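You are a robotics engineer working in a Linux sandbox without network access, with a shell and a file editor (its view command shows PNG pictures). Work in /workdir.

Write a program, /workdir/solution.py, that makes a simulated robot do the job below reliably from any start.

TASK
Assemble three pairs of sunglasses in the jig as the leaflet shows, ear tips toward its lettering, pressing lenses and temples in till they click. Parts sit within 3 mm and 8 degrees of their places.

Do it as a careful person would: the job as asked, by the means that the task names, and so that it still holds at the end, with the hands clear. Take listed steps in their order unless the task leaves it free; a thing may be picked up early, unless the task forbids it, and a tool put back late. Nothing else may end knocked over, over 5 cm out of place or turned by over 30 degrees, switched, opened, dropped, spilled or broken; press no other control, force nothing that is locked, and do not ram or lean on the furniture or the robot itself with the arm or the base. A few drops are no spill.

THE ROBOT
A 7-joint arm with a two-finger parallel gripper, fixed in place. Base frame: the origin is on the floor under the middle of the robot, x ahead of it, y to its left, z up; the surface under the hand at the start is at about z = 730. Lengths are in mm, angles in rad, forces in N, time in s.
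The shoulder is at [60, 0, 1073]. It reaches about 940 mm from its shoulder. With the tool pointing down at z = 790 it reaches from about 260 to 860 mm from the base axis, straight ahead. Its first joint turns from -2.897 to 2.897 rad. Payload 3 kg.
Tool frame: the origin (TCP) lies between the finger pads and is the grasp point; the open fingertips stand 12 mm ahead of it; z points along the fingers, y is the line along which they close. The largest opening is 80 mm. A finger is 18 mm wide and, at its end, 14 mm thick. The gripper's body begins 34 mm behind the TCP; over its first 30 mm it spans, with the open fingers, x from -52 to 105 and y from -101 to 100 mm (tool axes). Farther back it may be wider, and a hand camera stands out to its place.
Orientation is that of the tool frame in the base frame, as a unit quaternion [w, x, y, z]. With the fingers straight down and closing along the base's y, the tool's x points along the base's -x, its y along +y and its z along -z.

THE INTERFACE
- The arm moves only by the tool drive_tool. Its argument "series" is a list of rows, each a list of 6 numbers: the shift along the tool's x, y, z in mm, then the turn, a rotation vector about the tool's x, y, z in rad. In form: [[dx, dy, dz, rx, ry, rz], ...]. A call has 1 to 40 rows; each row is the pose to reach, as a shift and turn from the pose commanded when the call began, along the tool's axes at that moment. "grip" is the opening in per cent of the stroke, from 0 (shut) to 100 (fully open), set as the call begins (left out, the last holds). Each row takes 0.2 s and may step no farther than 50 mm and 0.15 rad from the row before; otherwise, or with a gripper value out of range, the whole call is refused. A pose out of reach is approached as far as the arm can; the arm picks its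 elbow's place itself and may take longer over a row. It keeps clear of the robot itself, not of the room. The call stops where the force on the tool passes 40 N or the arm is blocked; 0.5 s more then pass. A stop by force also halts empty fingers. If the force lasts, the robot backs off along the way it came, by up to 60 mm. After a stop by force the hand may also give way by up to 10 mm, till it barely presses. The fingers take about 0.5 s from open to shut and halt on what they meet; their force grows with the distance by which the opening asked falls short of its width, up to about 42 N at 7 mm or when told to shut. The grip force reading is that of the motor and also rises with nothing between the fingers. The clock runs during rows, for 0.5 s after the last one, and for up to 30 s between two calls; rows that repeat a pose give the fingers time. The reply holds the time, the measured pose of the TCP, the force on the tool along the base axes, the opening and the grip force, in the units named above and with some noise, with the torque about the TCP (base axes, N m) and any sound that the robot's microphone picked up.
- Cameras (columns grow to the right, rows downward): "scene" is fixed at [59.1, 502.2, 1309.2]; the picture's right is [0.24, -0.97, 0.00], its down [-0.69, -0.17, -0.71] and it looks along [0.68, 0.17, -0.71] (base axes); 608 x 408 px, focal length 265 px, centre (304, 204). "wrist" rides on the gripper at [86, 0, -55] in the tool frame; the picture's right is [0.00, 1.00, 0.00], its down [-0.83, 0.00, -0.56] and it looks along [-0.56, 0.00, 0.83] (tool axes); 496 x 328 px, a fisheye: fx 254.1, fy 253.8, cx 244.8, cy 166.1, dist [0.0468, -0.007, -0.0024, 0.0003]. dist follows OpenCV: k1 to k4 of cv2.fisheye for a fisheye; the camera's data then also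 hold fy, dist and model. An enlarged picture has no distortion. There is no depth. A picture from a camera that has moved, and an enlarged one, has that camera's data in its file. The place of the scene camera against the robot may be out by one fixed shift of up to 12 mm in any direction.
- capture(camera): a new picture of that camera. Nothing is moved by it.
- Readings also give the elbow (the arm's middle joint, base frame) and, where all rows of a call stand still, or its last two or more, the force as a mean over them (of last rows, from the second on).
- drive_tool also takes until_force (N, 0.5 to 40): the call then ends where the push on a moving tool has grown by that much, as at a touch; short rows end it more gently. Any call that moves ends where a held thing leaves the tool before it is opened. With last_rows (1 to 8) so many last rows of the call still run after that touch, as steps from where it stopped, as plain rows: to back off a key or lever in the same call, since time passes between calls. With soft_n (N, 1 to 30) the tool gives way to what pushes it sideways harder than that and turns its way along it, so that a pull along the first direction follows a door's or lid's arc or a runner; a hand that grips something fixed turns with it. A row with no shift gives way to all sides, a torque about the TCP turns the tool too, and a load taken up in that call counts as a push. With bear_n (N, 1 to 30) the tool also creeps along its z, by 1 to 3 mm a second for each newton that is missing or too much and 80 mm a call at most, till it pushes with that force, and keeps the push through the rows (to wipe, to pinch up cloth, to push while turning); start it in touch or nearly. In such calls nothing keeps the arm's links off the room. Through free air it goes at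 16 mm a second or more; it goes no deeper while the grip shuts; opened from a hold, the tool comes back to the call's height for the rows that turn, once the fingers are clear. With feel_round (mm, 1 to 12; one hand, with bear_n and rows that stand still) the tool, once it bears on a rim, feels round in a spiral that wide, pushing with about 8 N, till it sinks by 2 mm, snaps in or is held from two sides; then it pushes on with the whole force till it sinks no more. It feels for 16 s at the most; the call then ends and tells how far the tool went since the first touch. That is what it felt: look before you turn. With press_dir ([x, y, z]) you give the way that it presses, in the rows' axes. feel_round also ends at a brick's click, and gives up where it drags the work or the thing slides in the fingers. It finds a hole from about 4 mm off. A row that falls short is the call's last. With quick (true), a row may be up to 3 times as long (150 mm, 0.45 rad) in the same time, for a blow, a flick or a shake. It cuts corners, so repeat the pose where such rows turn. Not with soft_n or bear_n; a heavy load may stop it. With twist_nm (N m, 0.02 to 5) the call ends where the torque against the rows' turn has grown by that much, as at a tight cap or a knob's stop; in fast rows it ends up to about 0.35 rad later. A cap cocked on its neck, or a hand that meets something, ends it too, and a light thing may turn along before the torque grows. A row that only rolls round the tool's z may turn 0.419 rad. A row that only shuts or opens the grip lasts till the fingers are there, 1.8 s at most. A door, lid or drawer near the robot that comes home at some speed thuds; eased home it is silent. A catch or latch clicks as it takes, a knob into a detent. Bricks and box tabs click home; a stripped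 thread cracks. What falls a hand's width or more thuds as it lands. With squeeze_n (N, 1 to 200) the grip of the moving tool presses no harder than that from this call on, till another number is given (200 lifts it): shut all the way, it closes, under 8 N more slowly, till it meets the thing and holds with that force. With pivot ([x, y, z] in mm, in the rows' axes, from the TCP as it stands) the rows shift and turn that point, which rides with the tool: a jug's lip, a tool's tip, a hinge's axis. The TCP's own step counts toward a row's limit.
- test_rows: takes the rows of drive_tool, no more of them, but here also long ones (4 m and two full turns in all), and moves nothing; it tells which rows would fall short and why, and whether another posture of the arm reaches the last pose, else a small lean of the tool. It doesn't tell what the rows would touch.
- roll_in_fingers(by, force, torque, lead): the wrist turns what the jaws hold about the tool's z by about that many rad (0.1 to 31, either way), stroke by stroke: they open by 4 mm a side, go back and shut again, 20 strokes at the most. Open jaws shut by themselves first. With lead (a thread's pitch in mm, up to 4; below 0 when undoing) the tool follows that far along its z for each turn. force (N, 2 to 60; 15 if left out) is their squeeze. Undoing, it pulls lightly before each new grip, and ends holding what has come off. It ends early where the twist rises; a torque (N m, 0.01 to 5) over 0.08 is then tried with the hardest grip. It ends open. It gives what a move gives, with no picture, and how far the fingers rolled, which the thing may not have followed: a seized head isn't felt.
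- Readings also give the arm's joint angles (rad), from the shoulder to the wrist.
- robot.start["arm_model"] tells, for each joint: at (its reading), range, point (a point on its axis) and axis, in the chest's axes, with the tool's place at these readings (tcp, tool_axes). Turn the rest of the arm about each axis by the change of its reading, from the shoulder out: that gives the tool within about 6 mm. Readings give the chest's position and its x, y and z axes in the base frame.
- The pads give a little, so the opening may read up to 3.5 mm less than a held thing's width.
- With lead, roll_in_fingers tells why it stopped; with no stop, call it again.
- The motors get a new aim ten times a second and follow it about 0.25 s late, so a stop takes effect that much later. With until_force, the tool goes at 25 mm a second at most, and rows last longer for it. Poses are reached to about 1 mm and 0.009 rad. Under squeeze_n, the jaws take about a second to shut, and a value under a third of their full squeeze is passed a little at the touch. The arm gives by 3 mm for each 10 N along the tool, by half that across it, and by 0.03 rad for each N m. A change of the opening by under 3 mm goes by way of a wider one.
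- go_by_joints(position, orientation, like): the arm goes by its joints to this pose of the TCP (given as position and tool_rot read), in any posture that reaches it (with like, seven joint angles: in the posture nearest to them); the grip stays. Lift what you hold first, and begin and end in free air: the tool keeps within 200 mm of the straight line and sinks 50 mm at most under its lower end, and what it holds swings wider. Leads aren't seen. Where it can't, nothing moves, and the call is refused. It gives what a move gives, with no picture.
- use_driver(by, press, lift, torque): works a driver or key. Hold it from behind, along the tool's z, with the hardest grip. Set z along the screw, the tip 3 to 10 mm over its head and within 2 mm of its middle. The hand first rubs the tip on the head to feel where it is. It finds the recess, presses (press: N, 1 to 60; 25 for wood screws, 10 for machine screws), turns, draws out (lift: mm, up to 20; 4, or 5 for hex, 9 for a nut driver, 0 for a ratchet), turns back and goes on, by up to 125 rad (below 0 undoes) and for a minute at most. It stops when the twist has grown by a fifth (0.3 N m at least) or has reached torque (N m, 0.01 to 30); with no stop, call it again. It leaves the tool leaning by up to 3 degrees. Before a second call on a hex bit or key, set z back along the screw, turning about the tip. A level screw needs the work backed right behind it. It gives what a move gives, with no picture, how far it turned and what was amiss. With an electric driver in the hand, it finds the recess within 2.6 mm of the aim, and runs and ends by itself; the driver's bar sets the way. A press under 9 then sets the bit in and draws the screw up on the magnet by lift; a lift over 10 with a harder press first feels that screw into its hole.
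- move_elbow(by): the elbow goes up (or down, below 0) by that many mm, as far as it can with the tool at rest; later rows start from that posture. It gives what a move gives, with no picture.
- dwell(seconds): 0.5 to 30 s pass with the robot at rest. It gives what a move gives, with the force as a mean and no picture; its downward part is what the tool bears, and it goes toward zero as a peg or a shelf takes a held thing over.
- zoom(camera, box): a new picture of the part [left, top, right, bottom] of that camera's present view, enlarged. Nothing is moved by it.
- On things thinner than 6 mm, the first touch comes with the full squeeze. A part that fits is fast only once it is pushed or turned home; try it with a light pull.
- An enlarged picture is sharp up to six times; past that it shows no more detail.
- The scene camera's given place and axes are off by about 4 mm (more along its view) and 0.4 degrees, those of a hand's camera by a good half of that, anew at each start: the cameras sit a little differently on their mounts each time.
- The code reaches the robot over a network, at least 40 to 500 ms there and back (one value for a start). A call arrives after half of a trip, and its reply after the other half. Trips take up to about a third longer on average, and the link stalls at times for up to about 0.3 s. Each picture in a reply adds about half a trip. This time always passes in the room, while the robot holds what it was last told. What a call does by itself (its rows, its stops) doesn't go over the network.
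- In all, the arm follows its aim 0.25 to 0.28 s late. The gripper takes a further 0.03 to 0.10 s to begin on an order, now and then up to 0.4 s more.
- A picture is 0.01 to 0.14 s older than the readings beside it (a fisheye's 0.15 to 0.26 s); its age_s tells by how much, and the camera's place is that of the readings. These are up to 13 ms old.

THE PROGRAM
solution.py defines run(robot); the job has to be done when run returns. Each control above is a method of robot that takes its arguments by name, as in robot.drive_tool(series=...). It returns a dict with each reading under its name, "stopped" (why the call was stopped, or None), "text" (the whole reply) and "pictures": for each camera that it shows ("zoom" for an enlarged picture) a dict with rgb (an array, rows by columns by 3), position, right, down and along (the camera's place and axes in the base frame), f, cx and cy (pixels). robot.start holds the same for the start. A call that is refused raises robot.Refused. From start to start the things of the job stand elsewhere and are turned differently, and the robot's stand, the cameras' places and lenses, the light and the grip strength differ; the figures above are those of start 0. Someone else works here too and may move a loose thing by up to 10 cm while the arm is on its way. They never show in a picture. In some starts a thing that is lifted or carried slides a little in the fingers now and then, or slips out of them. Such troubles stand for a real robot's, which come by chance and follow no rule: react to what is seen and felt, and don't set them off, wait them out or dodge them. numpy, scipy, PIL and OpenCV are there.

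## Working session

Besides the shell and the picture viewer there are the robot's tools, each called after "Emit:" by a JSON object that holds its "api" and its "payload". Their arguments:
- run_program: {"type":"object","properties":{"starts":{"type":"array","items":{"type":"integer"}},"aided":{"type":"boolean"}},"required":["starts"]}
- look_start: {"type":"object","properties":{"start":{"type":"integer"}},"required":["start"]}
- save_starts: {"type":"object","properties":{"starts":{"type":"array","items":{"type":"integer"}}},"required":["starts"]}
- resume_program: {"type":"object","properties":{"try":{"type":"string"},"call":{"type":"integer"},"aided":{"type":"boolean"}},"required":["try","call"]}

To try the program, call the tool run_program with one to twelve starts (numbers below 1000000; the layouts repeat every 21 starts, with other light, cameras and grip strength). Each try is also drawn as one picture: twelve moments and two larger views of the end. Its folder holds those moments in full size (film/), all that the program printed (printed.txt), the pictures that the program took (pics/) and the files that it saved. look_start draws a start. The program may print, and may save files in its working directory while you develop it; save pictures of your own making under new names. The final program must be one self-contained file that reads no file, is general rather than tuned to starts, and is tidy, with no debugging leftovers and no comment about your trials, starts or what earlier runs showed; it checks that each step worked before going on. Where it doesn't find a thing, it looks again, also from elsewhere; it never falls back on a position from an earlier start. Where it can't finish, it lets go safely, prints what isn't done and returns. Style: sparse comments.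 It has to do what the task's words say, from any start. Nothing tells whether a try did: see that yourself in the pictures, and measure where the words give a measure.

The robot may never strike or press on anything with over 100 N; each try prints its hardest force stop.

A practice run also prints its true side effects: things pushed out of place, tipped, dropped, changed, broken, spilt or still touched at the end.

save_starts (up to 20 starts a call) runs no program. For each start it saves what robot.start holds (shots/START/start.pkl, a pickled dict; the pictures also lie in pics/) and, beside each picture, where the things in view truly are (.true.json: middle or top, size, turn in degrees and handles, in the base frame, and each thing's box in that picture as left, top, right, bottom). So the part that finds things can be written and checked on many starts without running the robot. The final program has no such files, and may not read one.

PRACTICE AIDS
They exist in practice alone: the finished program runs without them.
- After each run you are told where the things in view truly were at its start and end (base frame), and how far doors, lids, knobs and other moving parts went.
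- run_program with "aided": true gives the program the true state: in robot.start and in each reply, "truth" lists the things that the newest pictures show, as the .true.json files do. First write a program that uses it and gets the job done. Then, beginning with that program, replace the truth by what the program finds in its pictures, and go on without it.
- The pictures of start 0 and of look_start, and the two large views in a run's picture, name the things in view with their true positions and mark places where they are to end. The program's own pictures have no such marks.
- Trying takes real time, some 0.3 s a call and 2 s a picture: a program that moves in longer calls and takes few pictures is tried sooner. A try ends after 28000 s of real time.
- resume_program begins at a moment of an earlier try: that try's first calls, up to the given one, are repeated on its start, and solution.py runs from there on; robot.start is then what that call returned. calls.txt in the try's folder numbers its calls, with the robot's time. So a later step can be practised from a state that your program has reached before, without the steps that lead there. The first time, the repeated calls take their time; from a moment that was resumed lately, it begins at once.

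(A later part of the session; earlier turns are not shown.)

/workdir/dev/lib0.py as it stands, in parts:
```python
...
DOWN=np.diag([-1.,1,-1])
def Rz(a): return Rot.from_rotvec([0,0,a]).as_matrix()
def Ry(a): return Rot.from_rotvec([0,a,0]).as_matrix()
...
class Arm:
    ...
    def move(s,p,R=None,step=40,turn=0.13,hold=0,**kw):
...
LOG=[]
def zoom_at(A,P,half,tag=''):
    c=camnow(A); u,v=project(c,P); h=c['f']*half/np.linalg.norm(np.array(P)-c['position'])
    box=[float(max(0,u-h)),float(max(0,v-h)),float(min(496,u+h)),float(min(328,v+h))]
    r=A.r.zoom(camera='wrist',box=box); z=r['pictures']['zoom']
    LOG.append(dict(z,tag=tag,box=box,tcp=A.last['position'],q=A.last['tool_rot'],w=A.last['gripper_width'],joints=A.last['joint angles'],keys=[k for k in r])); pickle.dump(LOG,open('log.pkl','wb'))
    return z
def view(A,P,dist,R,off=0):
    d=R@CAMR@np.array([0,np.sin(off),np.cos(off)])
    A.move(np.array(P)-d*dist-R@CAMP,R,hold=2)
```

Emit:
{"api": "run_program", "payload": {"starts": [0], "aided": true}}

```text
start 0: the program ran to its end; ended at 46 s after 47 calls; force stops 0; side effects: none; picture: runs/007_start0/film.png
truly, at the start (base frame, mm): black frame front middle [680.0, 454.0, 748.0], turned 130.0 degrees; red frame front middle [701.0, 49.0, 750.0], turned 162.0 degrees; blue frame front middle [453.0, 415.0, 736.0], turned -48.0 degrees; square sun lens middle [573.0, 346.0, 754.0], turned -89.0 degrees; square sun lens middle [575.0, 106.0, 754.0], turned -89.0 degrees; round sun lens middle [572.0, 426.0, 754.0], turned -89.0 degrees; round sun lens middle [574.0, 186.0, 754.0], turned -89.0 degrees; oval sun lens middle [574.0, 266.0, 754.0], turned -89.0 degrees; oval sun lens middle [576.0, 26.0, 754.0], turned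 -89.0 degrees; black temple middle [823.0, 255.0, 804.0], turned -90.0 degrees; black temple middle [823.0, 75.0, 804.0], turned -90.0 degrees; red temple middle [823.0, 375.0, 804.0], turned -90.0 degrees; red temple middle [823.0, 135.0, 804.0], turned -90.0 degrees; blue temple middle [823.0, 315.0, 804.0], turned -90.0 degrees; blue temple middle [823.0, 195.0, 804.0], turned -90.0 degrees; lens board middle [574.0, 226.0, 741.0], turned -89.0 degrees
truly, at the end (base frame, mm): black frame front middle [680.0, 454.0, 748.0], turned 130.0 degrees; red frame front middle [701.0, 49.0, 750.0], turned 162.0 degrees; blue frame front middle [453.0, 415.0, 736.0], turned -48.0 degrees; square sun lens middle [573.0, 346.0, 754.0], turned -89.0 degrees; square sun lens middle [575.0, 106.0, 754.0], turned -89.0 degrees; round sun lens middle [572.0, 426.0, 754.0], turned -89.0 degrees; round sun lens middle [574.0, 186.0, 754.0], turned -89.0 degrees; oval sun lens middle [574.0, 266.0, 754.0], turned -89.0 degrees; oval sun lens middle [576.0, 26.0, 754.0], turned -89.0 degrees; black temple middle [823.0, 255.0, 804.0], turned -90.0 degrees; black temple middle [823.0, 75.0, 804.0], turned -90.0 degrees; red temple middle [823.0, 375.0, 804.0], turned -90.0 degrees; red temple middle [823.0, 135.0, 804.0], turned -90.0 degrees; blue temple middle [823.0, 315.0, 804.0], turned -90.0 degrees; blue temple middle [823.0, 195.0, 804.0], turned -90.0 degrees; lens board middle [574.0, 226.0, 741.0], turned -89.0 degrees
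move [600. 250. 980.] -> [600.9, 248.8, 978.8] rerr [0.    0.002 0.002] [0.6, 1.1, -0.3] 80.1 0.1 None []
```

```bash
cd /workdir; cat runs/007_start0/out.txt | tr -s ' '
```

```text
[0.2, 0, 0] 1 soft_n err [ 0.3 -1.3 -1.3] d [-0.4 -0.1 -0.1] [ 29.1 13.8 -4.6 114.8 51.5] 2.8 
[0.2, 0, 0] 1 soft_n err [ 0.1 -1.3 -1.3] d [0. 0. 0.] [ 29.1 13.8 -4.6 114.8 51.5] 3.7 
[0.2, 0, 0] 1 soft_n err [ 1.1 -1. -1.3] d [1.2 0.3 0. ] [ 29. 14. -4.6 114.5 51.6] 4.7 
[0.2, 0, 0] 1 soft_n err [ 0.9 -0.9 -1.2] d [0. 0.1 0.1] [ 29. 13.9 -4.6 114.5 51.6] 5.6 
[0.2, 0, 0] 1 soft_n err [ 0.7 -0.9 -1.2] d [0. 0. 0.] [ 29. 13.9 -4.6 114.5 51.6] 6.6 
[0.2, 0, 0] 1 soft_n err [ 0.5 -1. -1.2] d [ 0. -0.1 0. ] [ 29. 13.9 -4.6 114.5 51.6] 7.5 
[0.2, 0, 0] 1 soft_n err [ 0.3 -1. -1.2] d [0. 0. 0.] [ 29. 13.9 -4.6 114.5 51.6] 8.4 
[0.2, 0, 0] 1 soft_n err [ 1.1 -0.8 -1.2] d [1. 0.2 0. ] [ 29. 14.1 -4.6 114.3 51.6] 9.4 
[0, 0.3, 0] 1 soft_n err [ 1. -1.1 -1.1] d [-0.1 0. 0.1] [ 29. 14.1 -4.6 114.3 51.6] 10.3 
[0, 0.3, 0] 1 soft_n err [ 1. -1.4 -1.2] d [ 0. 0. -0.1] [ 29. 14.1 -4.6 114.3 51.6] 11.3 
[0, 0.3, 0] 1 soft_n err [ 0.5 -0.7 -1.2] d [-0.5 1. 0. ] [ 29.1 14.1 -4.5 114.3 51.6] 12.2 
[0, 0.3, 0] 1 soft_n err [ 0.5 -1.1 -1.3] d [ 0. -0.1 -0.1] [ 29.1 14.1 -4.5 114.3 51.6] 13.1 
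[0, 0.3, 0] 1 soft_n err [ 0.5 -1.4 -1.2] d [0. 0. 0.1] [ 29.1 14.1 -4.5 114.3 51.6] 14.1 
[0, 0.3, 0] 1 soft_n err [ 0.5 -1.7 -1.3] d [ 0. 0. -0.1] [ 29.1 14.1 -4.5 114.3 51.6] 15.0 
[0, 0, -1] 1 soft_n err [ 0.4 -0.6 -1.4] d [-0.1 1.1 -1.1] [ 29.1 14.2 -4.5 114.3 51.5] 15.9 
[0, 0, -1] 1 soft_n err [ 0.5 -0.7 -1.4] d [ 0.1 -0.1 -1. ] [ 29.1 14.3 -4.5 114.3 51.4] 16.9 
[0, 0, -1] 1 soft_n err [ 0.4 -0.7 -1.4] d [-0.1 0. -1. ] [ 29.1 14.4 -4.5 114.4 51.3] 17.8 
[0, 0, -1] 1 soft_n err [ 0.4 -0.7 -1.6] d [ 0. 0. -1.2] [ 29.1 14.5 -4.5 114.5 51.1] 18.8 
[0, 0, -1] 1 soft_n err [ 0.2 -0.8 -1.7] d [-0.2 -0.1 -1.1] [ 29.1 14.6 -4.5 114.5 51. ] 19.7 
[0, 0, -1] 1 soft_n err [ 0.3 -0.9 -1.4] d [ 0.1 -0.1 -0.7] [ 29.1 14.6 -4.4 114.6 50.8] 20.7 
[0, 0, -1] 1 soft_n err [ 0.2 -0.7 -1.6] d [-0.1 0.2 -1.2] [ 29.1 14.7 -4.4 114.6 50.7] 21.6 
[0, 0, -1] 1 soft_n err [ 0.3 -0.7 -1.5] d [ 0.1 0. -0.9] [ 29.1 14.8 -4.4 114.7 50.6] 22.6 
[0, 0, -5] 2 soft_n err [ 0.4 -0.7 -1.1] d [ 0.1 0. -4.6] [ 29.1 15.2 -4.4 114.9 50. ] 23.7 
[0, 0, -5] 2 soft_n err [ 0.3 -0.6 -1. ] d [-0.1 0.1 -4.9] [ 29. 15.6 -4.4 115. 49.4] 24.9 
[0, 0, -5] 2 soft_n err [ 0.4 -0.8 -1.6] d [ 0.1 -0.2 -5.6] [ 29. 16.1 -4.3 115.3 48.7] 26.1 
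[0, 0, 0] 1 bear_n err [ 0.4 -0.7 -2.6] d [ 0. 0.1 -1. ] [ 29. 16.1 -4.3 115.3 48.6] 27.0 
[0, 0, 0] 1 bear_n err [ 0.4 -0.7 -2.6] d [0. 0. 0.] [ 29. 16.1 -4.3 115.3 48.6] 27.9 
[0, 0, 0] 1 bear_n err [ 0.6 -1. -3.5] d [ 0.2 -0.3 -0.9] [ 29. 16.2 -4.3 115.4 48.4] 28.9 
[0, 0.3, 0] 1 bear_n err [ 0.6 -1. -4.5] d [ 0. 0.3 -1. ] [ 29. 16.3 -4.3 115.4 48.3] 29.8 
[0, 0.3, 0] 1 bear_n err [ 0.4 -1.1 -5.6] d [-0.2 0.2 -1.1] [ 29. 16.4 -4.3 115.5 48.2] 30.7 
[0, 0.3, 0] 1 bear_n err [ 0.2 -0.5 -6.6] d [-0.2 0.9 -1. ] [ 29. 16.5 -4.3 115.5 48.1] 31.7 
.0, -0.01]
gripper_width: 80.1
gripper_force: 0.1
joint angles: [0.506, 0.288, -0.075, 2.016, 0.028, 0.84, 0.415]
elbow: [212.4, 75.5, 1354.2]
joints allow a turn about the tool's z of: [1.745, -4.189]
chest position: [0.0, 0.1, 1072.9]
chest axes: [[1.0, 0.0, 0.0], [0.0, 1.0, 0.0], [0.0, 0.0, 1.0]]
gbj err [-0.3 0.4 -0.5] d [ -1.9 -1.8 -50.9] [ 34.1 21.2 -9.5 117.3 41.8] 32.8 
gbj err [-0.5 0.3 -0.3] d [ 0. -0.1 0.2] [ 34.1 21.2 -9.5 117.3 41.8] 33.7 
gbj err [0.3 0.5 0. ] d [1. 0.2 0.3] [ 34.1 21.4 -9.5 117.1 41.9] 34.6 
gbj err [0.1 0.6 0.1] d [0. 0.1 0.1] [ 34.1 21.3 -9.5 117.1 41.9] 35.6 
gbj err [-0.1 0.6 0. ] d [ 0. 0. -0.1] [ 34.1 21.4 -9.5 117.1 41.9] 36.5 
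gbj err [-0.3 0.6 0. ] d [0. 0. 0.] [ 34.1 21.3 -9.5 117.1 41.9] 37.4 
gbj err [-0.5 0.6 0. ] d [0. 0. 0.] [ 34.1 21.3 -9.5 117.1 41.9] 38.4 
gbj err [ 0.3 -0.2 -0.1] d [ 1. -0.8 -0.1] [ 34. 21.5 -9.5 116.9 42. ] 39.3 
gbj err [ 0.1 -0.2 -0.1] d [0. 0. 0.] [ 34. 21.5 -9.5 116.9 42. ] 40.2 
gbj err [-0.1 -0.1 -0.1] d [0. 0.1 0. ] [ 34. 21.5 -9.5 116.9 42. ] 41.1 
gbj err [-0.3 -0.1 -0.6] d [-0.2 0. -2.5] [ 34. 21.7 -9.5 117. 41.7] 42.1 
gbj err [0.1 0. 0.5] d [ 0.4 0.1 -0.9] [ 33.9 21.8 -9.5 117. 41.6] 43.0 
gbj err [-0. -0.2 0.2] d [-0.1 -0.2 -2.3] [ 33.9 22.1 -9.4 117. 41.3] 44.0 
gbj err [ 0.1 -0.2 0.2] d [ 0.1 0. -2. ] [ 33.9 22.3 -9.4 117. 41.1] 45.0 
gbj err [ 0.4 0. -0.2] d [ 0.3 0.2 -2.4] [ 33.8 22.6 -9.3 117. 40.9] 45.9 
```

```bash
cd /workdir
cat > dev/eng.py <<'E'
import numpy as np, cv2, pickle
from scipy.spatial import cKDTree
from scipy.spatial.transform import Rotation as Rot
from scipy.ndimage import gaussian_filter1d
rad=np.radians
def rot(v): return Rot.from_rotvec(v).as_matrix()
def pose(p=(0,0,0),R=np.eye(3)):
    T=np.eye(4);T[:3,:3]=R;T[:3,3]=p;return T
def nudge(v): return pose(v[:3],rot(v[3:]))
def carry(T,P): return np.asarray(P,float)@T[:3,:3].T+T[:3,3]
inv=np.linalg.inv
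class View:
    def __init__(s,d):
        s.rgb=d['rgb'].astype(np.float32); s.f=d['f']; s.c=np.array([d['cx'],d['cy']])-0.5
        s.nom=pose(d['position'],Rot.from_matrix(np.array([d['right'],d['down'],d['along']]).T).as_matrix()); s.T=s.nom; s.d=d
    def project(s,P):
        q=carry(inv(s.T),P); return s.c+s.f*q[...,:2]/q[...,2:]
    def at(s,uv,z):
        d=s.T[:3,:3]@np.r_[(np.array(uv)-s.c)/s.f,1]; return s.T[:3,3]+d*(z-s.T[2,3])/d[2]
def oval(a,b,n,grow=0,k=48):
    t=np.arange(k)*2*np.pi/k; c,s=np.cos(t),np.sin(t)
    r=(abs(c)**n+abs(s)**n)**(-1/n); x,y=r*c,r*s
    g=np.c_[np.sign(x)*abs(x)**(n-1)/a,np.sign(y)*abs(y)**(n-1)/b]
    return np.c_[a*x,b*y]+grow*g/np.linalg.norm(g,axis=1,keepdims=True)
def box(lo,hi,r=0):
    lo,hi=np.minimum(lo,hi),np.maximum(lo,hi)
    S=np.array([[i,j,k] for i in(-1,1) for j in(-1,1) for k in(-1,1)]);c=(lo+hi)/2;h=(hi-lo)/2
    return np.vstack([c+S*(h-r*(1-e)) for e in np.eye(3)])
def outline(pieces,T,v,gap=5):
    M=inv(v.T)@T
    Q=carry(M,np.vstack(pieces)); uv=v.c+v.f*Q[:,:2]/Q[:,2:]
    lo=np.maximum(uv.min(0)-3,-5); hi=np.minimum(uv.max(0)+3,501); S=4
    if (hi-lo<4).any(): return np.zeros((0,3)),np.zeros((0,2)),np.zeros((0,2))
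    m=np.zeros(((hi-lo)*S).astype(int)[::-1],np.uint8)
    for p in np.split(np.round((uv-lo)*S*16).astype(np.int32),np.cumsum([len(p) for p in pieces])[:-1]):
        cv2.fillConvexPoly(m,cv2.convexHull(p),1,shift=4)
    U,N=[np.zeros((0,2))],[np.zeros((0,2))]
    for c in cv2.findContours(m,cv2.RETR_LIST,cv2.CHAIN_APPROX_NONE)[0]:
        if len(c)<60: continue
        c=c[:,0].astype(float); t=gaussian_filter1d(c,6,axis=0,order=1,mode='wrap')[::gap*S]
        U.append(gaussian_filter1d(c,3,axis=0,mode='wrap')[::gap*S]/S+lo); N.append(np.c_[-t[:,1],t[:,0]]/(np.linalg.norm(t,axis=1,keepdims=True)+1e-9))
    U,N=np.vstack(U),np.vstack(N); ok=((U>3)&(U<492)).all(1); U,N=U[ok],N[ok]
    z=Q[cKDTree(uv).query(U)[1],2:]
    return carry(inv(M),np.c_[(U-v.c)/v.f*z,z]),U,N
def tint(rgb,name):
    L=np.log(rgb+12); r,g,b=L[...,0],L[...,1],L[...,2]
    return {'blue':b-r,'red':(r-g)-(g-b).clip(0),'black':-(r+g)/2,'green':g-r,'orange':r-b,'grey':-r,'white':b}[name]
def edges(v,U,N,name,reach):
    s=np.arange(-reach-3,reach+3.1,0.5); t=np.c_[-N[:,1],N[:,0]]
    prof=0
    for k in(-1,0,1):
        P=((U+k*t)[:,None]+s[:,None]*N[:,None]).astype(np.float32)
        prof=prof+cv2.remap(v.rgb,P[...,0],P[...,1],cv2.INTER_LINEAR,borderMode=cv2.BORDER_REPLICATE)/3
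    g=-2*gaussian_filter1d(tint(prof,name),2,axis=1,order=1)
    m=np.linalg.norm(gaussian_filter1d(prof,1.6,axis=1,order=1),axis=2)
    sc=np.sqrt(g.clip(0)*m)*np.exp(-0.5*(s/reach)**2)*(abs(s)<=reach)
    i=sc.argmax(1).clip(4,len(s)-5); r=np.arange(len(U)); st=g[r,i]
    i=i-2+m[r[:,None],i[:,None]+np.arange(-2,3)].argmax(1)
    a,b,c=m[r,i-1],m[r,i],m[r,i+1]
    return s[i]+0.25*((a-c)/np.minimum(a-2*b+c,-1e-6)).clip(-1,1),st
def draw(v,pieces,T,im=None,col=(0,255,0)):
    im=v.rgb.astype(np.uint8)[...,::-1].copy() if im is None else im
    for u in outline(pieces,T,v,3)[1]: im[int(round(u[1])),int(round(u[0]))]=col
    return im
def bundle(obs,x0,build,free,steps,reaches=(25,15,8,5,3,3,3),prior={},verbose=True):
    """obs: list of (view, key, tint); build(x,key)->(pieces,T); x has cam0..5 and optional per-view shifts"""
    x=dict(x0)
    def setcam(x):
        for v,_,_ in obs: v.T=v.nom@nudge(np.array([x.get(f'cam{i}',0) for i in range(6)]))
    for reach in reaches:
        setcam(x); D=[]
        for v,key,tn in obs:
            pc,T=build(x,key); X,U,N=outline(pc,T,v)
            if not len(U): continue
            e,st=edges(v,U,N,tn,reach); V=np.vstack(pc)
            idx=cKDTree(v.project(carry(T,V))).query(U)[1]
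            z=carry(inv(v.T)@T,X)[:,2]
            D.append((v,key,X-V[idx],idx,U,N,e,st,z/v.f))
        def res(x):
            setcam(x); B={}
            for d in D:
                if d[1] not in B: pc,T=build(x,d[1]); B[d[1]]=np.vstack(pc),T
            return np.concatenate([((v.project(carry(B[k][1],B[k][0][idx]+o))-U)*N).sum(1)-e for v,k,o,idx,U,N,e,st,mm in D])
        st=np.concatenate([d[7] for d in D]); mm=np.concatenate([d[8] for d in D])
        r=res(x); J=np.array([(res({**x,k:x[k]+1e-4})-r)/1e-4 for k in free]).T
        P=np.array([1/prior.get(k,1e3)**2 for k in free]); off=np.array([x[k]-x0[k] for k in free]); d=np.zeros(len(free))
        for _ in range(6):
            w=(st/0.04).clip(0,1)/(1+((r+J@d)/(reach/4))**2)/(reach/3)**2
            d=-np.linalg.solve(J.T@(J*w[:,None])+np.diag(P),J.T@(w*r)+P*off)
        for k,dd in zip(free,d): x[k]+=dd
    setcam(x)
    if verbose: print('med mm',[round(float(np.median(abs(d[6]*d[8]))),2) for d in D]); print({k:round(float(x[k]),4 if abs(x[k])<0.1 else 2) for k in free})
    return x
def frame_pieces(a,b,n,cx,out,led,h,hl,by,bw,bh,hx,hy,wx,wy,hz,gap=0.3,rr=0.7):
    prof=[(-led,0.3),(-led+.3,0),(out-rr,0),(out,rr),(out,h-rr),(out-rr,h),(gap+rr,h),(gap,h-rr),(gap,hl),(-led,hl)]
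    R=np.array([np.c_[oval(a,b,n,g),np.full(48,z)] for g,z in prof]); pcs=[]
    for s in(-1,1):
        Q=R+[s*cx,0,0]
        for i in range(48):
            pcs+= [Q[2:9][:,[i-1,i]].reshape(-1,3),Q[[0,1,2,8,9]][:,[i-1,i]].reshape(-1,3)]
        pcs.append(box([s*hx-wx,hy-wy,0],[s*hx+wx,hy+wy,hz],0.3))
        xe=cx+(a+out)*(1-(hy/(b+out))**n)**(1/n)-2
        pcs.append(box([s*xe,hy-2.5,0],[s*hx,hy+2.5,bh],0.3))
    xe=cx-(a+out)*(1-(by/(b+out))**n)**(1/n)+2
    pcs.append(box([-xe,by-bw,0],[xe,by+bw,bh],0.3))
    return pcs
E
cat > dev/fit1.py <<'E'
from eng import *
L=pickle.load(open('runs/004_start0/log.pkl','rb'))
V=[View(d) for d in L if d['tag'].startswith('blue')]
g=dict(a=25,b=17,n=2.2,cx=34,out=3.5,led=2,h=6,hl=2,by=7,bw=2.5,bh=5,hx=68.5,hy=8,wx=4,wy=5,hz=13)
x=dict(g,x=453,y=415,z=730,yaw=rad(-48),**{f'cam{i}':0. for i in range(6)})
def build(x,k): return frame_pieces(**{k:x[k] for k in g}),pose([x['x'],x['y'],x['z']],rot([0,0,x['yaw']]))
cam=[f'cam{i}' for i in range(6)]; pr=dict(zip(cam,[2.5]*3+[.004]*3))
x=bundle([(v,0,'blue') for v in V[::3]],x,build,['x','y','yaw']+cam,None,prior=pr)
x=bundle([(v,0,'blue') for v in V],x,build,['x','y','yaw']+cam+[k for k in g if k not in'ab'],None,prior=pr|{k:1 for k in g},reaches=(15,8,5,5,3,3))
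x=bundle([(v,0,'blue') for v in V],x,build,['x','y','z','yaw']+cam+[k for k in g if k not in'a'],None,prior=pr|{k:1 for k in g},reaches=(5,3,3))
ims=[draw(v,*build(x,0)) for v in V]
cv2.imwrite('view/a.png',np.vstack([np.hstack(ims[i:i+3]) for i in(0,3)]))
E
time python3 dev/fit1.py
```

```text
med mm [0.4, 0.46, 0.34, 0.29]
{'x': 453.2, 'y': 414.46, 'yaw': -0.84, 'cam0': -1.22, 'cam1': 0.52, 'cam2': 6.32, 'cam3': -0.0044, 'cam4': 0.0002, 'cam5': 0.0021}
med mm [0.11, 0.06, 0.07, 0.21, 0.13, 0.26, 0.07, 0.05, 0.08, 0.12, 0.05, 0.08]
{'x': 453.16, 'y': 414.37, 'yaw': -0.82, 'cam0': -2.33, 'cam1': 2.21, 'cam2': 2.11, 'cam3': 0.0066, 'cam4': 0.0069, 'cam5': -0.0139, 'n': 2.22, 'cx': 34.55, 'out': 4.22, 'led': 1.08, 'h': 5.1, 'hl': 1.22, 'by': 7.03, 'bw': 3.53, 'bh': 4.81, 'hx': 68.93, 'hy': 9.09, 'wx': 3.8, 'wy': 5.49, 'hz': 12.98}
med mm [0.11, 0.06, 0.06, 0.23, 0.15, 0.29, 0.07, 0.05, 0.08, 0.11, 0.05, 0.07]
{'x': 453.13, 'y': 414.41, 'z': 730.06, 'yaw': -0.82, 'cam0': -2.4, 'cam1': 2.36, 'cam2': 4.62, 'cam3': 0.0079, 'cam4': 0.0075, 'cam5': -0.0142, 'b': 17.22, 'n': 2.21, 'cx': 34.03, 'out': 3.7, 'led': 1.48, 'h': 5.08, 'hl': 0.83, 'by': 6.23, 'bw': 4.19, 'bh': 4.62, 'hx': 67.96, 'hy': 8.96, 'wx': 3.74, 'wy': 5.41, 'hz': 12.74}
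real	0m3.658s
user	0m4.342s
sys	0m0.299s
```

View /workdir/view/a.png

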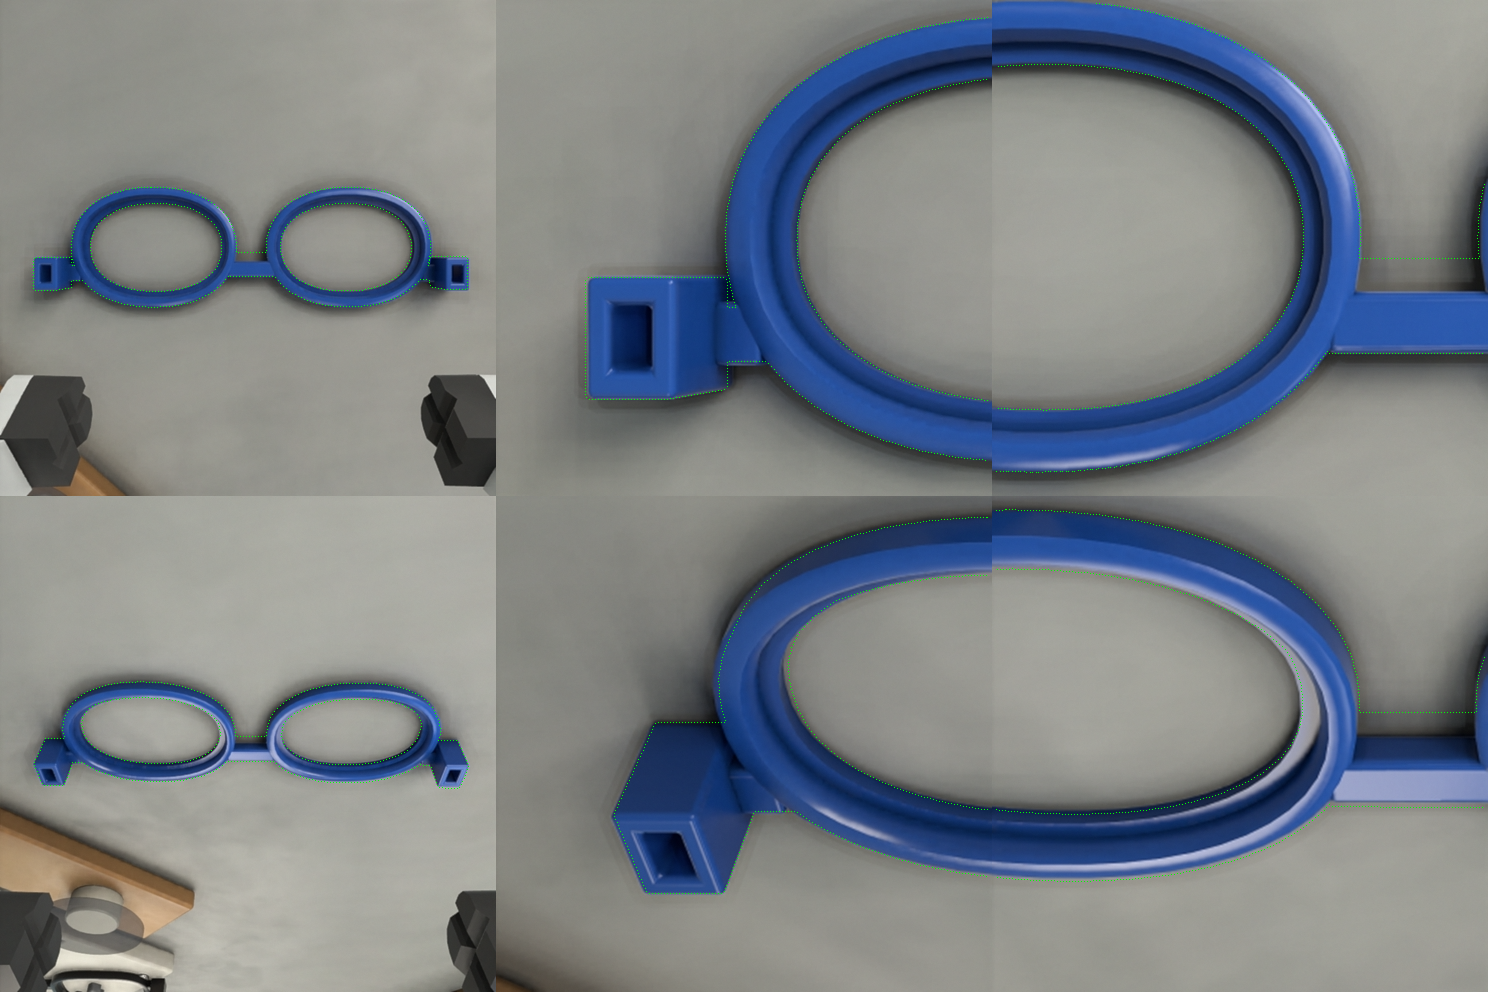

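```bash
cd /workdir; cat dev/lib0.py > solution.py; cat >> solution.py <<'E'
def run(robot):
    A=Arm(robot)
    T={}
    for x,y in((520,50),(700,50),(700,350),(520,350)):
        A.move([x,y,1010],Ry(rad(10))@DOWN,hold=2)
        r=robot.capture(camera='wrist'); LOG.append(dict(r['pictures']['wrist'],tag='fish'))
        for t in r['truth']: T[(t['name'],tuple(t['centre']))]=t
        zoom_at(A,[690,y,745],200,'survey')
    pickle.dump(list(T.values()),open('truth.pkl','wb'))
    for t in T.values():
        if 'frame' in t['name']:
            P=np.array(t['centre'])
            for yaw,pitch,dist in((0,15,230),(0,-15,210),(75,0,240),(-55,0,240)):
                view(A,P,dist,Rz(rad(yaw))@Ry(rad(pitch))@DOWN)
                zoom_at(A,P,75,t['name'].split()[0])
    for y in(-35,130,310,470):
        P=[675,y,745]
        for pitch in(15,-15):
            view(A,P,180,Ry(rad(pitch))@DOWN); zoom_at(A,P,55,'pins')
    for P in([574,266,754],[573,346,754],[574,186,754]):
        for yaw,pitch,dist in((0,30,160),(0,-15,170),(90,0,170),(-70,0,170),(180,10,170)):
            view(A,P,dist,Rz(rad(yaw))@Ry(rad(pitch))@DOWN); zoom_at(A,P,32,'lens%d'%P[1])
            if yaw==-70: view(A,P,dist,Rz(rad(60))@DOWN)
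            if yaw==180: view(A,P,dist,Rz(rad(90))@DOWN)
    for y in(60,200,340):
        A.move([690,y,860],Ry(rad(-30))@DOWN,hold=2)
        for yy in(135,195,255): zoom_at(A,[823,yy,820],65,'temple%d'%yy)
    for g in(100,0):
        A.move([600,200,900],DOWN,grip=g,hold=3)
        for s in((-1,1) if g else (0,)): zoom_at(A,A.p+A.R@[0,s*44,3],20,f'fing{g}')
E
```

```text
(no output)
```

Emit:
{"api": "run_program", "payload": {"starts": [0], "aided": true}}

```text
start 0: the program ran to its end; ended at 185 s after 105 calls; force stops 0; side effects: none; picture: runs/008_start0/film.png
truly, at the start (base frame, mm): black frame front middle [680.0, 454.0, 748.0], turned 130.0 degrees; red frame front middle [701.0, 49.0, 750.0], turned 162.0 degrees; blue frame front middle [453.0, 415.0, 736.0], turned -48.0 degrees; square sun lens middle [573.0, 346.0, 754.0], turned -89.0 degrees; square sun lens middle [575.0, 106.0, 754.0], turned -89.0 degrees; round sun lens middle [572.0, 426.0, 754.0], turned -89.0 degrees; round sun lens middle [574.0, 186.0, 754.0], turned -89.0 degrees; oval sun lens middle [574.0, 266.0, 754.0], turned -89.0 degrees; oval sun lens middle [576.0, 26.0, 754.0], turned -89.0 degrees; black temple middle [823.0, 255.0, 804.0], turned -90.0 degrees; black temple middle [823.0, 75.0, 804.0], turned -90.0 degrees; red temple middle [823.0, 375.0, 804.0], turned -90.0 degrees; red temple middle [823.0, 135.0, 804.0], turned -90.0 degrees; blue temple middle [823.0, 315.0, 804.0], turned -90.0 degrees; blue temple middle [823.0, 195.0, 804.0], turned -90.0 degrees; lens board middle [574.0, 226.0, 741.0], turned -89.0 degrees
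truly, at the end (base frame, mm): black frame front middle [680.0, 454.0, 748.0], turned 130.0 degrees; red frame front middle [701.0, 49.0, 750.0], turned 162.0 degrees; blue frame front middle [453.0, 415.0, 736.0], turned -48.0 degrees; square sun lens middle [573.0, 346.0, 754.0], turned -89.0 degrees; square sun lens middle [575.0, 106.0, 754.0], turned -89.0 degrees; round sun lens middle [572.0, 426.0, 754.0], turned -89.0 degrees; round sun lens middle [574.0, 186.0, 754.0], turned -89.0 degrees; oval sun lens middle [574.0, 266.0, 754.0], turned -89.0 degrees; oval sun lens middle [576.0, 26.0, 754.0], turned -89.0 degrees; black temple middle [823.0, 255.0, 804.0], turned -90.0 degrees; black temple middle [823.0, 75.0, 804.0], turned -90.0 degrees; red temple middle [823.0, 375.0, 804.0], turned -90.0 degrees; blue temple middle [823.0, 315.0, 804.0], turned -90.0 degrees; blue temple middle [823.0, 195.0, 804.0], turned -90.0 degrees; lens board middle [574.0, 226.0, 741.0], turned -89.0 degrees; beech batten middle [755.0, 225.0, 737.0], turned -90.0 degrees
7.4 840. ] -> [564.7, 244.2, 833.4] rerr [ 0.0017 -0.0429  0.0028] [0.2, -0.3, -0.3] 80.1 0.1 None []
move [568.8 266.  840.4] -> [564.2, 252.8, 834.5] rerr [-0.0018 -0.0439 -0.0022] [-0.6, -0.5, 0.0] 80.1 0.1 None []
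move [574.  256.1 840. ] -> [570.3, 242.6, 833.0] rerr [-0.0014 -0.0467  0.0028] [0.3, -0.4, -0.2] 80.1 0.1 None []
move [608.1 346.  823.4] -> [604.8, 332.3, 818.1] rerr [ 0.0005 -0.0409  0.0019] [0.5, -0.5, -0.1] 80.1 0.0 None []
move [541.2 346.  834.5] -> [538.2, 333.4, 826.3] rerr [-0.004  -0.0435 -0.0005] [0.2, -0.5, -0.1] 80.1 0.0 None []
move [573.  336.1 840. ] -> [569.8, 322.6, 833.8] rerr [-0.     -0.0424  0.0028] [0.1, -0.8, 1.0] 80.1 0.0 None []
move [569.6 355.3 840. ] -> [565.4, 342.5, 834.8] rerr [ 0.0006 -0.0444  0.0019] [0.4, 0.0, -0.1] 80.1 0.0 None []
move [568.  337.4 840. ] -> [564.1, 324.6, 833.1] rerr [ 0.0017 -0.0429  0.    ] [0.3, 0.7, -0.1] 80.1 0.0 None []
move [567.8 346.  840.4] -> [565.0, 332.4, 834.5] rerr [-0.     -0.0439  0.    ] [-0.5, -0.3, -0.3] 80.1 0.0 None []
move [573.  336.1 840. ] -> [569.6, 323.2, 834.4] rerr [ 0.0014 -0.0438  0.    ] [-0.3, -0.3, -0.6] 80.1 0.0 None []
move [609.1 186.  823.4] -> [604.3, 173.6, 818.6] rerr [-0.0014 -0.0409  0.0024] [0.3, 0.8, -0.1] 80.1 0.0 None []
move [542.2 186.  834.5] -> [537.6, 172.8, 827.2] rerr [ 0.002  -0.0455  0.0003] [0.2, 0.0, -0.5] 80.1 0.0 None []
move [574.  176.1 840. ] -> [570.6, 163.7, 833.7] rerr [-0.     -0.0453 -0.0014] [0.3, 0.1, 0.1] 80.1 0.0 None []
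move [570.6 195.3 840. ] -> [566.1, 181.9, 834.0] rerr [ 0.0006 -0.0444  0.0036] [0.7, -0.3, -0.1] 80.1 0.1 None []
move [569.  177.4 840. ] -> [564.3, 164.3, 833.4] rerr [ 0.0054 -0.0454  0.0028] [-0.1, -0.7, 0.4] 80.1 0.0 None []
move [568.8 186.  840.4] -> [566.2, 172.3, 833.8] rerr [ 0.0022 -0.0499 -0.0018] [0.0, 0.5, 0.6] 80.1 0.1 None []
move [574.  176.1 840. ] -> [570.3, 163.0, 833.5] rerr [-0.0014 -0.0438  0.    ] [0.7, -0.2, -0.2] 80.1 0.0 None []
move [690.  60. 860.] -> [686.7, 45.9, 860.1] rerr [ 0.    -0.044  0.   ] [0.4, 0.4, 0.9] 80.1 0.0 None []
move [690. 200. 860.] -> [684.5, 187.2, 859.0] rerr [ 0.    -0.044  0.   ] [1.2, -0.4, -0.1] 80.1 0.0 None []
move [690. 340. 860.] -> [684.8, 329.4, 859.5] rerr [-0.0019 -0.044  -0.0005] [0.1, 0.2, 0.4] 80.1 0.1 None []
move [600. 200. 900.] -> [592.3, 188.6, 896.0] rerr [ 0.    -0.048  0.002] [-0.2, -0.2, -0.1] 80.1 0.0 None []
move [600. 200. 900.] -> [592.4, 188.6, 896.0] rerr [ 0.    -0.048  0.002] [-1.1, -0.8, 0.4] 0.0 29.8 None []
```

```bash
cd /workdir; cat > dev/fit2.py <<'E'
from eng import *
L=pickle.load(open('runs/008_start0/log.pkl','rb')); L4=pickle.load(open('runs/004_start0/log.pkl','rb'))
com=dict(out=3.7,led=1.5,h=5.5,hl=1.2,bw=2.3,bh=4.7,wx=3.8,wy=5.4,hz=13,rr=0.7)
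own={'blue':dict(a=25,b=17,n=2.2,cx=34,by=8.2,hx=68.5,hy=9),'black':dict(a=25,b=20,n=3.3,cx=34,by=9,hx=68.5,hy=9),'red':dict(a=23,b=23,n=2,cx=34,by=9,hx=68.5,hy=9)}
P={'blue':[453,415,730,0,0,rad(-48)],'black':[680,454,742,0,0,rad(130)],'red':[701,49,743,0,0,rad(162)],'lens266':[574,266,752,0,0,rad(-89)],'lens346':[573,346,752,0,0,rad(-89)],'lens186':[574,186,752,0,0,rad(-89)]}
own.update(lens266=dict(a=25,b=17,n=2.2),lens346=dict(a=25,b=20,n=3.3),lens186=dict(a=23,b=23,n=2))
x=dict(com,lt=4,lc=0.3,**{f'cam{i}':0. for i in range(6)})
for c in P:
    x.update({f'{c}_{k}':v for k,v in own[c].items()}); x.update({f'{c}{i}':v for i,v in enumerate(P[c])})
def build(x,c):
    T=pose([x[f'{c}{i}'] for i in range(3)],rot([0,0,x[c+'5']])@rot([x[c+'3'],x[c+'4'],0]))
    if c.startswith('lens'):
        a,b,n=[x[f'{c}_{k}'] for k in 'abn']
        return [np.vstack([np.c_[oval(a,b,n,g),np.full(48,z)] for g,z in((-x['lc'],0),(0,x['lc']),(0,x['lt']))])],T
    return frame_pieces(**{k:x[k] for k in com},**{k:x[f'{c}_{k}'] for k in own[c]}),T
cam=[f'cam{i}' for i in range(6)]; pr=dict(zip(cam,[2.5]*3+[.006]*3))
tn=dict(lens266='orange',lens346='green',lens186='grey')
obs=[(View(d),d['tag'],tn.get(d['tag'],d['tag'])) for d in L+L4 if d['tag'] in P]
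fr=[f'{c}{i}' for c in P for i in(0,1,5)]+['red2','red3','red4'];fr.remove('lens1865')
x=bundle(obs,x,build,fr+cam,None,prior=pr,reaches=(25,15,8),verbose=False)
sh=list(com)+[f'{c}_{k}' for c in own for k in own[c] if k not in 'ab']+['lt','lc']
x=bundle(obs,x,build,fr+cam+sh,None,prior=pr|{k:1 for k in sh},reaches=(15,10,8,5,3,3,3))
x=bundle(obs,x,build,fr+cam+sh+[f'{c}_{k}' for c in tn for k in 'ab']+[c+'2' for c in tn]+['blue2','black2'],None,prior=pr|{k:1 for k in sh},reaches=(5,3,3,3))
pickle.dump(x,open('dev/x2.pkl','wb'))
for v,c,t in obs:
    y=bundle([(v,c,t)],x,build,[c+'0',c+'1'],None,reaches=(5,3),verbose=False); print(c,np.round([y[c+i]-x[c+i] for i in'01'],2),end=' ')
ims=[draw(v,*build(x,c)) for v,c,t in obs]
cv2.imwrite('view/a.png',np.vstack([np.hstack([ims[j] for j in i]) for i in((0,1,2),(8,9,10))]))
E
time python3 dev/fit2.py
```

```text
med mm [0.16, 0.11, 0.21, 0.16, 0.1, 0.11, 0.15, 0.09, 0.09, 0.07, 0.11, 0.15, 0.1, 0.06, 0.07, 0.06, 0.07, 0.07, 0.05, 0.07, 0.08, 0.13, 0.05, 0.12, 0.18, 0.19, 0.08, 0.14, 0.15, 0.1, 0.15]
{'blue0': 453.05, 'blue1': 414.36, 'blue5': -0.84, 'black0': 679.8, 'black1': 453.46, 'black5': 2.27, 'red0': 700.72, 'red1': 48.83, 'red5': 2.82, 'lens2660': 573.4, 'lens2661': 265.37, 'lens2665': -1.56, 'lens3460': 572.52, 'lens3461': 345.43, 'lens3465': -1.56, 'lens1860': 574.29, 'lens1861': 185.59, 'red2': 743.3, 'red3': 0.0022, 'red4': 0.0162, 'cam0': -0.66, 'cam1': 1.44, 'cam2': 6.37, 'cam3': 0.0031, 'cam4': -0.0031, 'cam5': 0.0014, 'out': 3.66, 'led': 1.48, 'h': 5.14, 'hl': 1.77, 'bw': 1.79, 'bh': 4.59, 'wx': 3.81, 'wy': 5.27, 'hz': 12.76, 'rr': 0.8, 'blue_n': 2.2, 'blue_cx': 33.89, 'blue_by': 8.46, 'blue_hx': 67.32, 'blue_hy': 8.9, 'black_n': 3.42, 'black_cx': 33.98, 'black_by': 8.95, 'black_hx': 67.46, 'black_hy': 8.91,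 'red_n': 2.01, 'red_cx': 33.96, 'red_by': 8.69, 'red_hx': 67.52, 'red_hy': 8.95, 'lens266_n': 2.23, 'lens346_n': 3.24, 'lens186_n': 2.0, 'lt': 4.09, 'lc': 0.89}
med mm [0.14, 0.13, 0.22, 0.12, 0.12, 0.1, 0.14, 0.09, 0.08, 0.08, 0.08, 0.1, 0.04, 0.03, 0.06, 0.08, 0.05, 0.05, 0.03, 0.1, 0.09, 0.06, 0.1, 0.15, 0.1, 0.11, 0.16, 0.11, 0.15, 0.09, 0.12]
{'blue0': 453.09, 'blue1': 414.34, 'blue5': -0.84, 'black0': 679.72, 'black1': 453.44, 'black5': 2.27, 'red0': 700.71, 'red1': 48.81, 'red5': 2.82, 'lens2660': 573.4, 'lens2661': 265.57, 'lens2665': -1.56, 'lens3460': 572.54, 'lens3461': 345.68, 'lens3465': -1.56, 'lens1860': 574.2, 'lens1861': 185.74, 'red2': 743.2, 'red3': -0.0003, 'red4': 0.0168, 'cam0': -0.74, 'cam1': 1.49, 'cam2': 3.76, 'cam3': 0.0032, 'cam4': -0.0028, 'cam5': 0.0019, 'out': 3.99, 'led': 1.23, 'h': 5.21, 'hl': 1.8, 'bw': 1.65, 'bh': 4.76, 'wx': 3.84, 'wy': 5.34, 'hz': 12.97, 'rr': 0.88, 'blue_n': 2.22, 'blue_cx': 34.35, 'blue_by': 8.71, 'blue_hx': 68.27, 'blue_hy': 9.0, 'black_n': 3.43, 'black_cx': 34.34, 'black_by': 8.61, 'black_hx': 68.22, 'black_hy': 8.98, 'red_n': 2.01, 'red_cx': 34.35, 'red_by': 8.56, 'red_hx': 68.27, 'red_hy': 9.01, 'lens266_n': 2.2, 'lens346_n': 3.23, 'lens186_n': 1.99, 'lt': 3.95, 'lc': 0.81, 'lens266_a': 25.41, 'lens266_b': 17.41, 'lens346_a': 25.33, 'lens346_b': 20.4, 'lens186_a': 23.35, 'lens186_b': 23.53, 'lens2662': 752.27, 'lens3462': 752.16, 'lens1862': 752.33, 'blue2': 729.85, 'black2': 742.07}
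black [-0.11 -0.04] black [-0.13  0.03] black [0.22 0.13] black [ 0.02 -0.08] red [0.07 0.12] red [0.1 0. ] red [-0.06 -0.14] red [-0.1  -0.01] blue [ 0.04 -0.05] blue [0.   0.04] blue [-0.13  0.08] blue [ 0.09 -0.01] lens266 [0.01 0.08] lens266 [ 0.   -0.05] lens266 [-0.01 -0.13] lens266 [0.09 0.08] lens266 [-0.06 -0.03] lens346 [-0.07  0.03] lens346 [0.03 0.04] lens346 [ 0.05 -0.16] lens346 [-0.01 -0.18] lens346 [0.03 0.17] lens186 [0.23 0.02] lens186 [-0.15 -0.23] lens186 [-0.16  0.07] lens186 [-0.11 -0.12] lens186 [0.16 0.19] blue [-0.12  0.08] blue [-0.12 -0.19] blue [ 0.07 -0.06] blue [0.05 0.09] 
real	0m13.884s
user	0m15.170s
sys	0m0.527s
```

View /workdir/view/a.png

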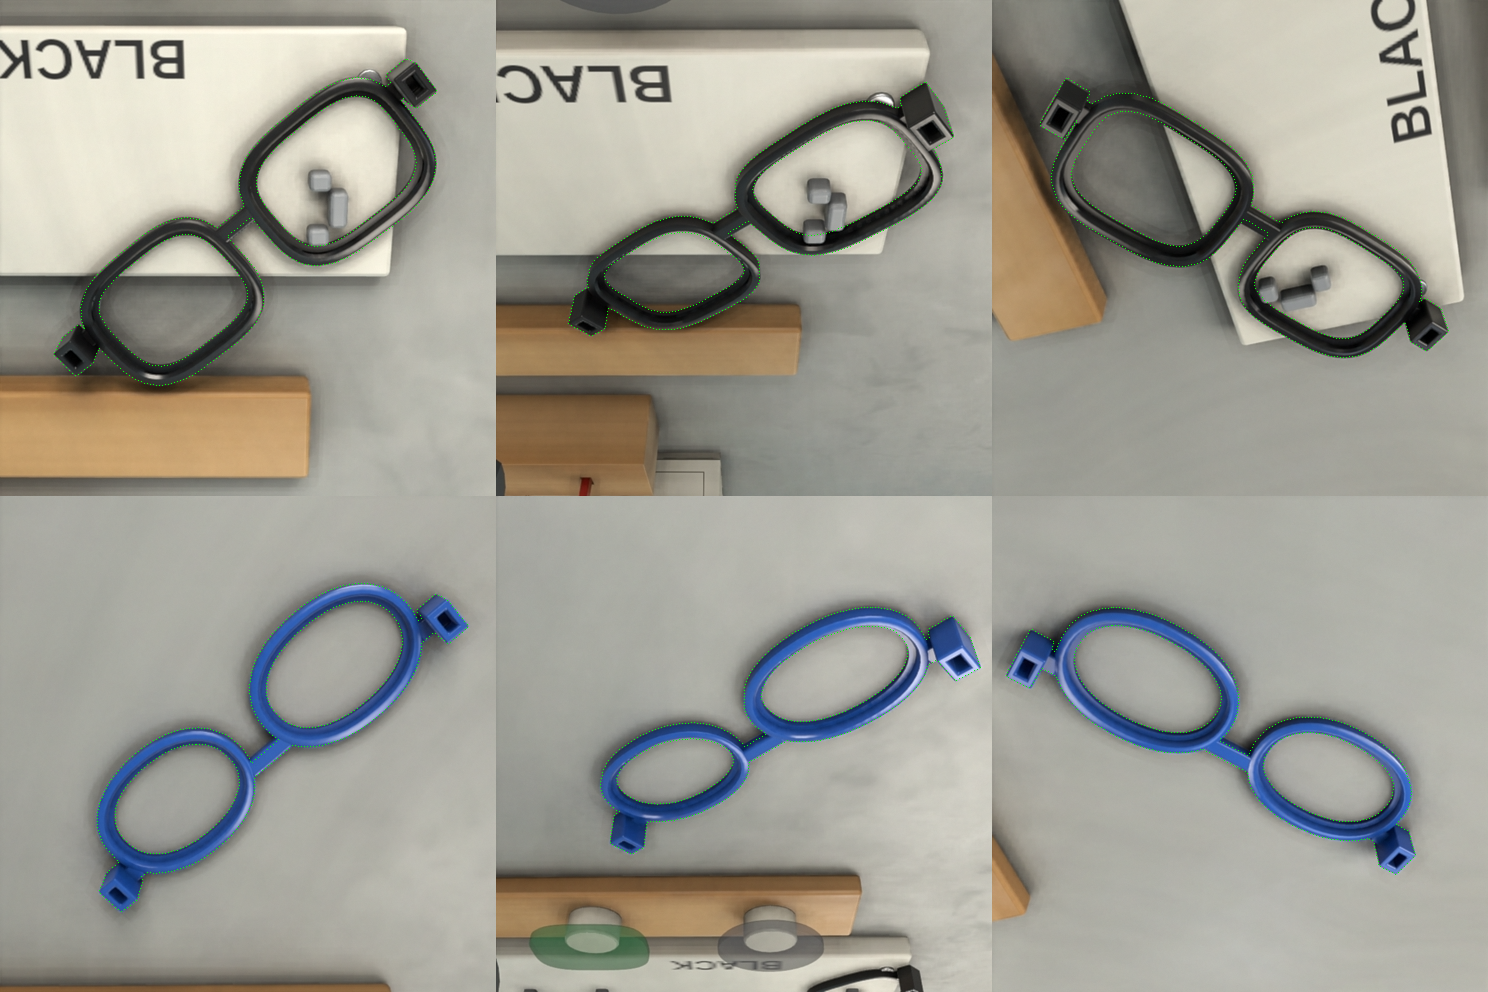

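```bash
cd /workdir; python3 - <<'E'
s=open('dev/eng.py').read()
s=s.replace("""    return np.vstack([c+S*(h-r*(1-e)) for e in np.eye(3)])""","""    return np.vstack([c+S*(h-r*(1-e))*(1-k*f) for e in np.eye(3) for f in np.eye(3) if e@f==0 for k in(0,.25,.5,.75,1)])""")
s=s.replace("for v,_,_ in obs: v.T=v.nom@nudge(np.array([x.get(f'cam{i}',0) for i in range(6)]))","for v,_,_ in obs: v.T=v.nom@nudge(np.array([x.get(f'cam{i}',0) for i in range(6)])); v.f=v.d['f']*(1+x.get('cam6',0))")
s=s.replace("gap=0.3,rr=0.7):","gap=0.3,rr=0.7,rb=0.7,ri=0.7):").replace("(out-rr,0),(out,rr),(out,h-rr),(out-rr,h),(gap+rr,h),(gap,h-rr)","(out-rb,0),(out,rb),(out,h-rr),(out-rr,h),(gap+ri,h),(gap,h-ri)")
open('dev/eng.py','w').write(s)
s=open('dev/fit2.py').read()
s=s.replace("range(6)})\nfor c","range(7)})\nfor c").replace("cam=[f'cam{i}' for i in range(6)]; pr=dict(zip(cam,[2.5]*3+[.006]*3))","cam=[f'cam{i}' for i in range(7)]; pr=dict(zip(cam,[2.5]*3+[.006]*3+[.02]))").replace("rr=0.7)","rr=0.7,rb=0.7,ri=0.7)")
s=s.replace("fr=[f","obs+=[(View(d),'blue','blue') for d in L4 if d['tag'].startswith('blue_')]\nobs+=[(View(d),k,tn[k]) for d,k in zip([d for d in L4 if d['tag'].startswith('lens')],('lens266','lens346',0,0,'lens346','lens266')) if k]\nfr=[f")
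s=s[:s.index("for v,c,t in obs:\n    y=")]
open('dev/fit2.py','w').write(s)
E
python3 dev/fit2.py | tail -2
cat > dev/o1.py <<'E'
from eng import *
L=pickle.load(open('runs/008_start0/log.pkl','rb')); x=pickle.load(open('dev/x2.pkl','rb'))
def mk(d):
    v=View(d); v.T=v.nom@nudge(np.array([x[f'cam{i}'] for i in range(6)])); v.f*=1+x['cam6']; return v
def ortho(v,xs,ys,z):
    P=np.stack(np.broadcast_arrays(xs[:,None],ys[None],z),-1); uv=v.project(P).astype(np.float32)
    return cv2.remap(v.rgb,uv[...,0],uv[...,1],cv2.INTER_LINEAR).astype(np.uint8)[...,::-1].copy()
if __name__=='__main__':
  V=[mk(d) for d in L if d['tag']=='survey']
  xs,ys=np.arange(540,880,1.),np.arange(-200,560,1.)
  ims=[ortho(v,xs,ys,742.) for v in V]
  for im in ims:
    for X in range(550,880,50): cv2.putText(im,str(X),(0,X-540),0,.35,(0,255,255)); im[X-540,::6]=(0,255,255)
    for Y in range(-150,560,50): cv2.putText(im,str(Y),(Y+200,10),0,.35,(0,255,255)); im[::6,Y+200]=(0,255,255)
  cv2.imwrite('view/a.png',np.vstack([np.hstack([ims[0],ims[3]]),np.hstack(ims[1:3])]))
E
python3 dev/o1.py
```

```text
med mm [0.17, 0.14, 0.2, 0.12, 0.1, 0.13, 0.17, 0.1, 0.11, 0.11, 0.15, 0.11, 0.04, 0.04, 0.1, 0.09, 0.06, 0.07, 0.07, 0.1, 0.08, 0.06, 0.14, 0.13, 0.13, 0.11, 0.12, 0.11, 0.12, 0.09, 0.12, 0.04, 0.13, 0.11, 0.18, 0.09, 0.11, 0.08, 0.07, 0.08, 0.15, 0.04, 0.05]
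{'blue0': 453.05, 'blue1': 414.33, 'blue5': -0.84, 'black0': 679.7, 'black1': 453.44, 'black5': 2.27, 'red0': 700.68, 'red1': 48.84, 'red5': 2.82, 'lens2660': 573.38, 'lens2661': 265.72, 'lens2665': -1.56, 'lens3460': 572.55, 'lens3461': 345.79, 'lens3465': -1.56, 'lens1860': 574.21, 'lens1861': 185.85, 'red2': 742.82, 'red3': 0.001, 'red4': 0.0143, 'cam0': -0.69, 'cam1': 1.89, 'cam2': 2.4, 'cam3': 0.0057, 'cam4': -0.003, 'cam5': 0.0008, 'cam6': -0.0002, 'out': 4.24, 'led': 1.03, 'h': 4.85, 'hl': 1.84, 'bw': 2.73, 'bh': 4.37, 'wx': 3.82, 'wy': 5.44, 'hz': 13.1, 'rr': 0.33, 'rb': 1.07, 'ri': 0.86, 'blue_n': 2.23, 'blue_cx': 34.61, 'blue_by': 7.87, 'blue_hx': 68.9, 'blue_hy': 9.12, 'black_n': 3.35, 'black_cx': 34.57, 'black_by': 7.69, 'black_hx': 68.72, 'black_hy': 8.99, 'red_n': 1.99, 'red_cx': 34.6, 'red_by': 7.67, 'red_hx': 68.77, 'red_hy': 9.07, 'lens266_n': 2.21, 'lens346_n': 3.24, 'lens186_n': 1.99, 'lt': 3.99, 'lc': 0.81, 'lens266_a': 25.61, 'lens266_b': 17.55, 'lens346_a': 25.56, 'lens346_b': 20.55, 'lens186_a': 23.54, 'lens186_b': 23.66, 'lens2662': 752.33, 'lens3462': 752.23, 'lens1862': 752.32, 'blue2': 729.62, 'black2': 741.69}
```

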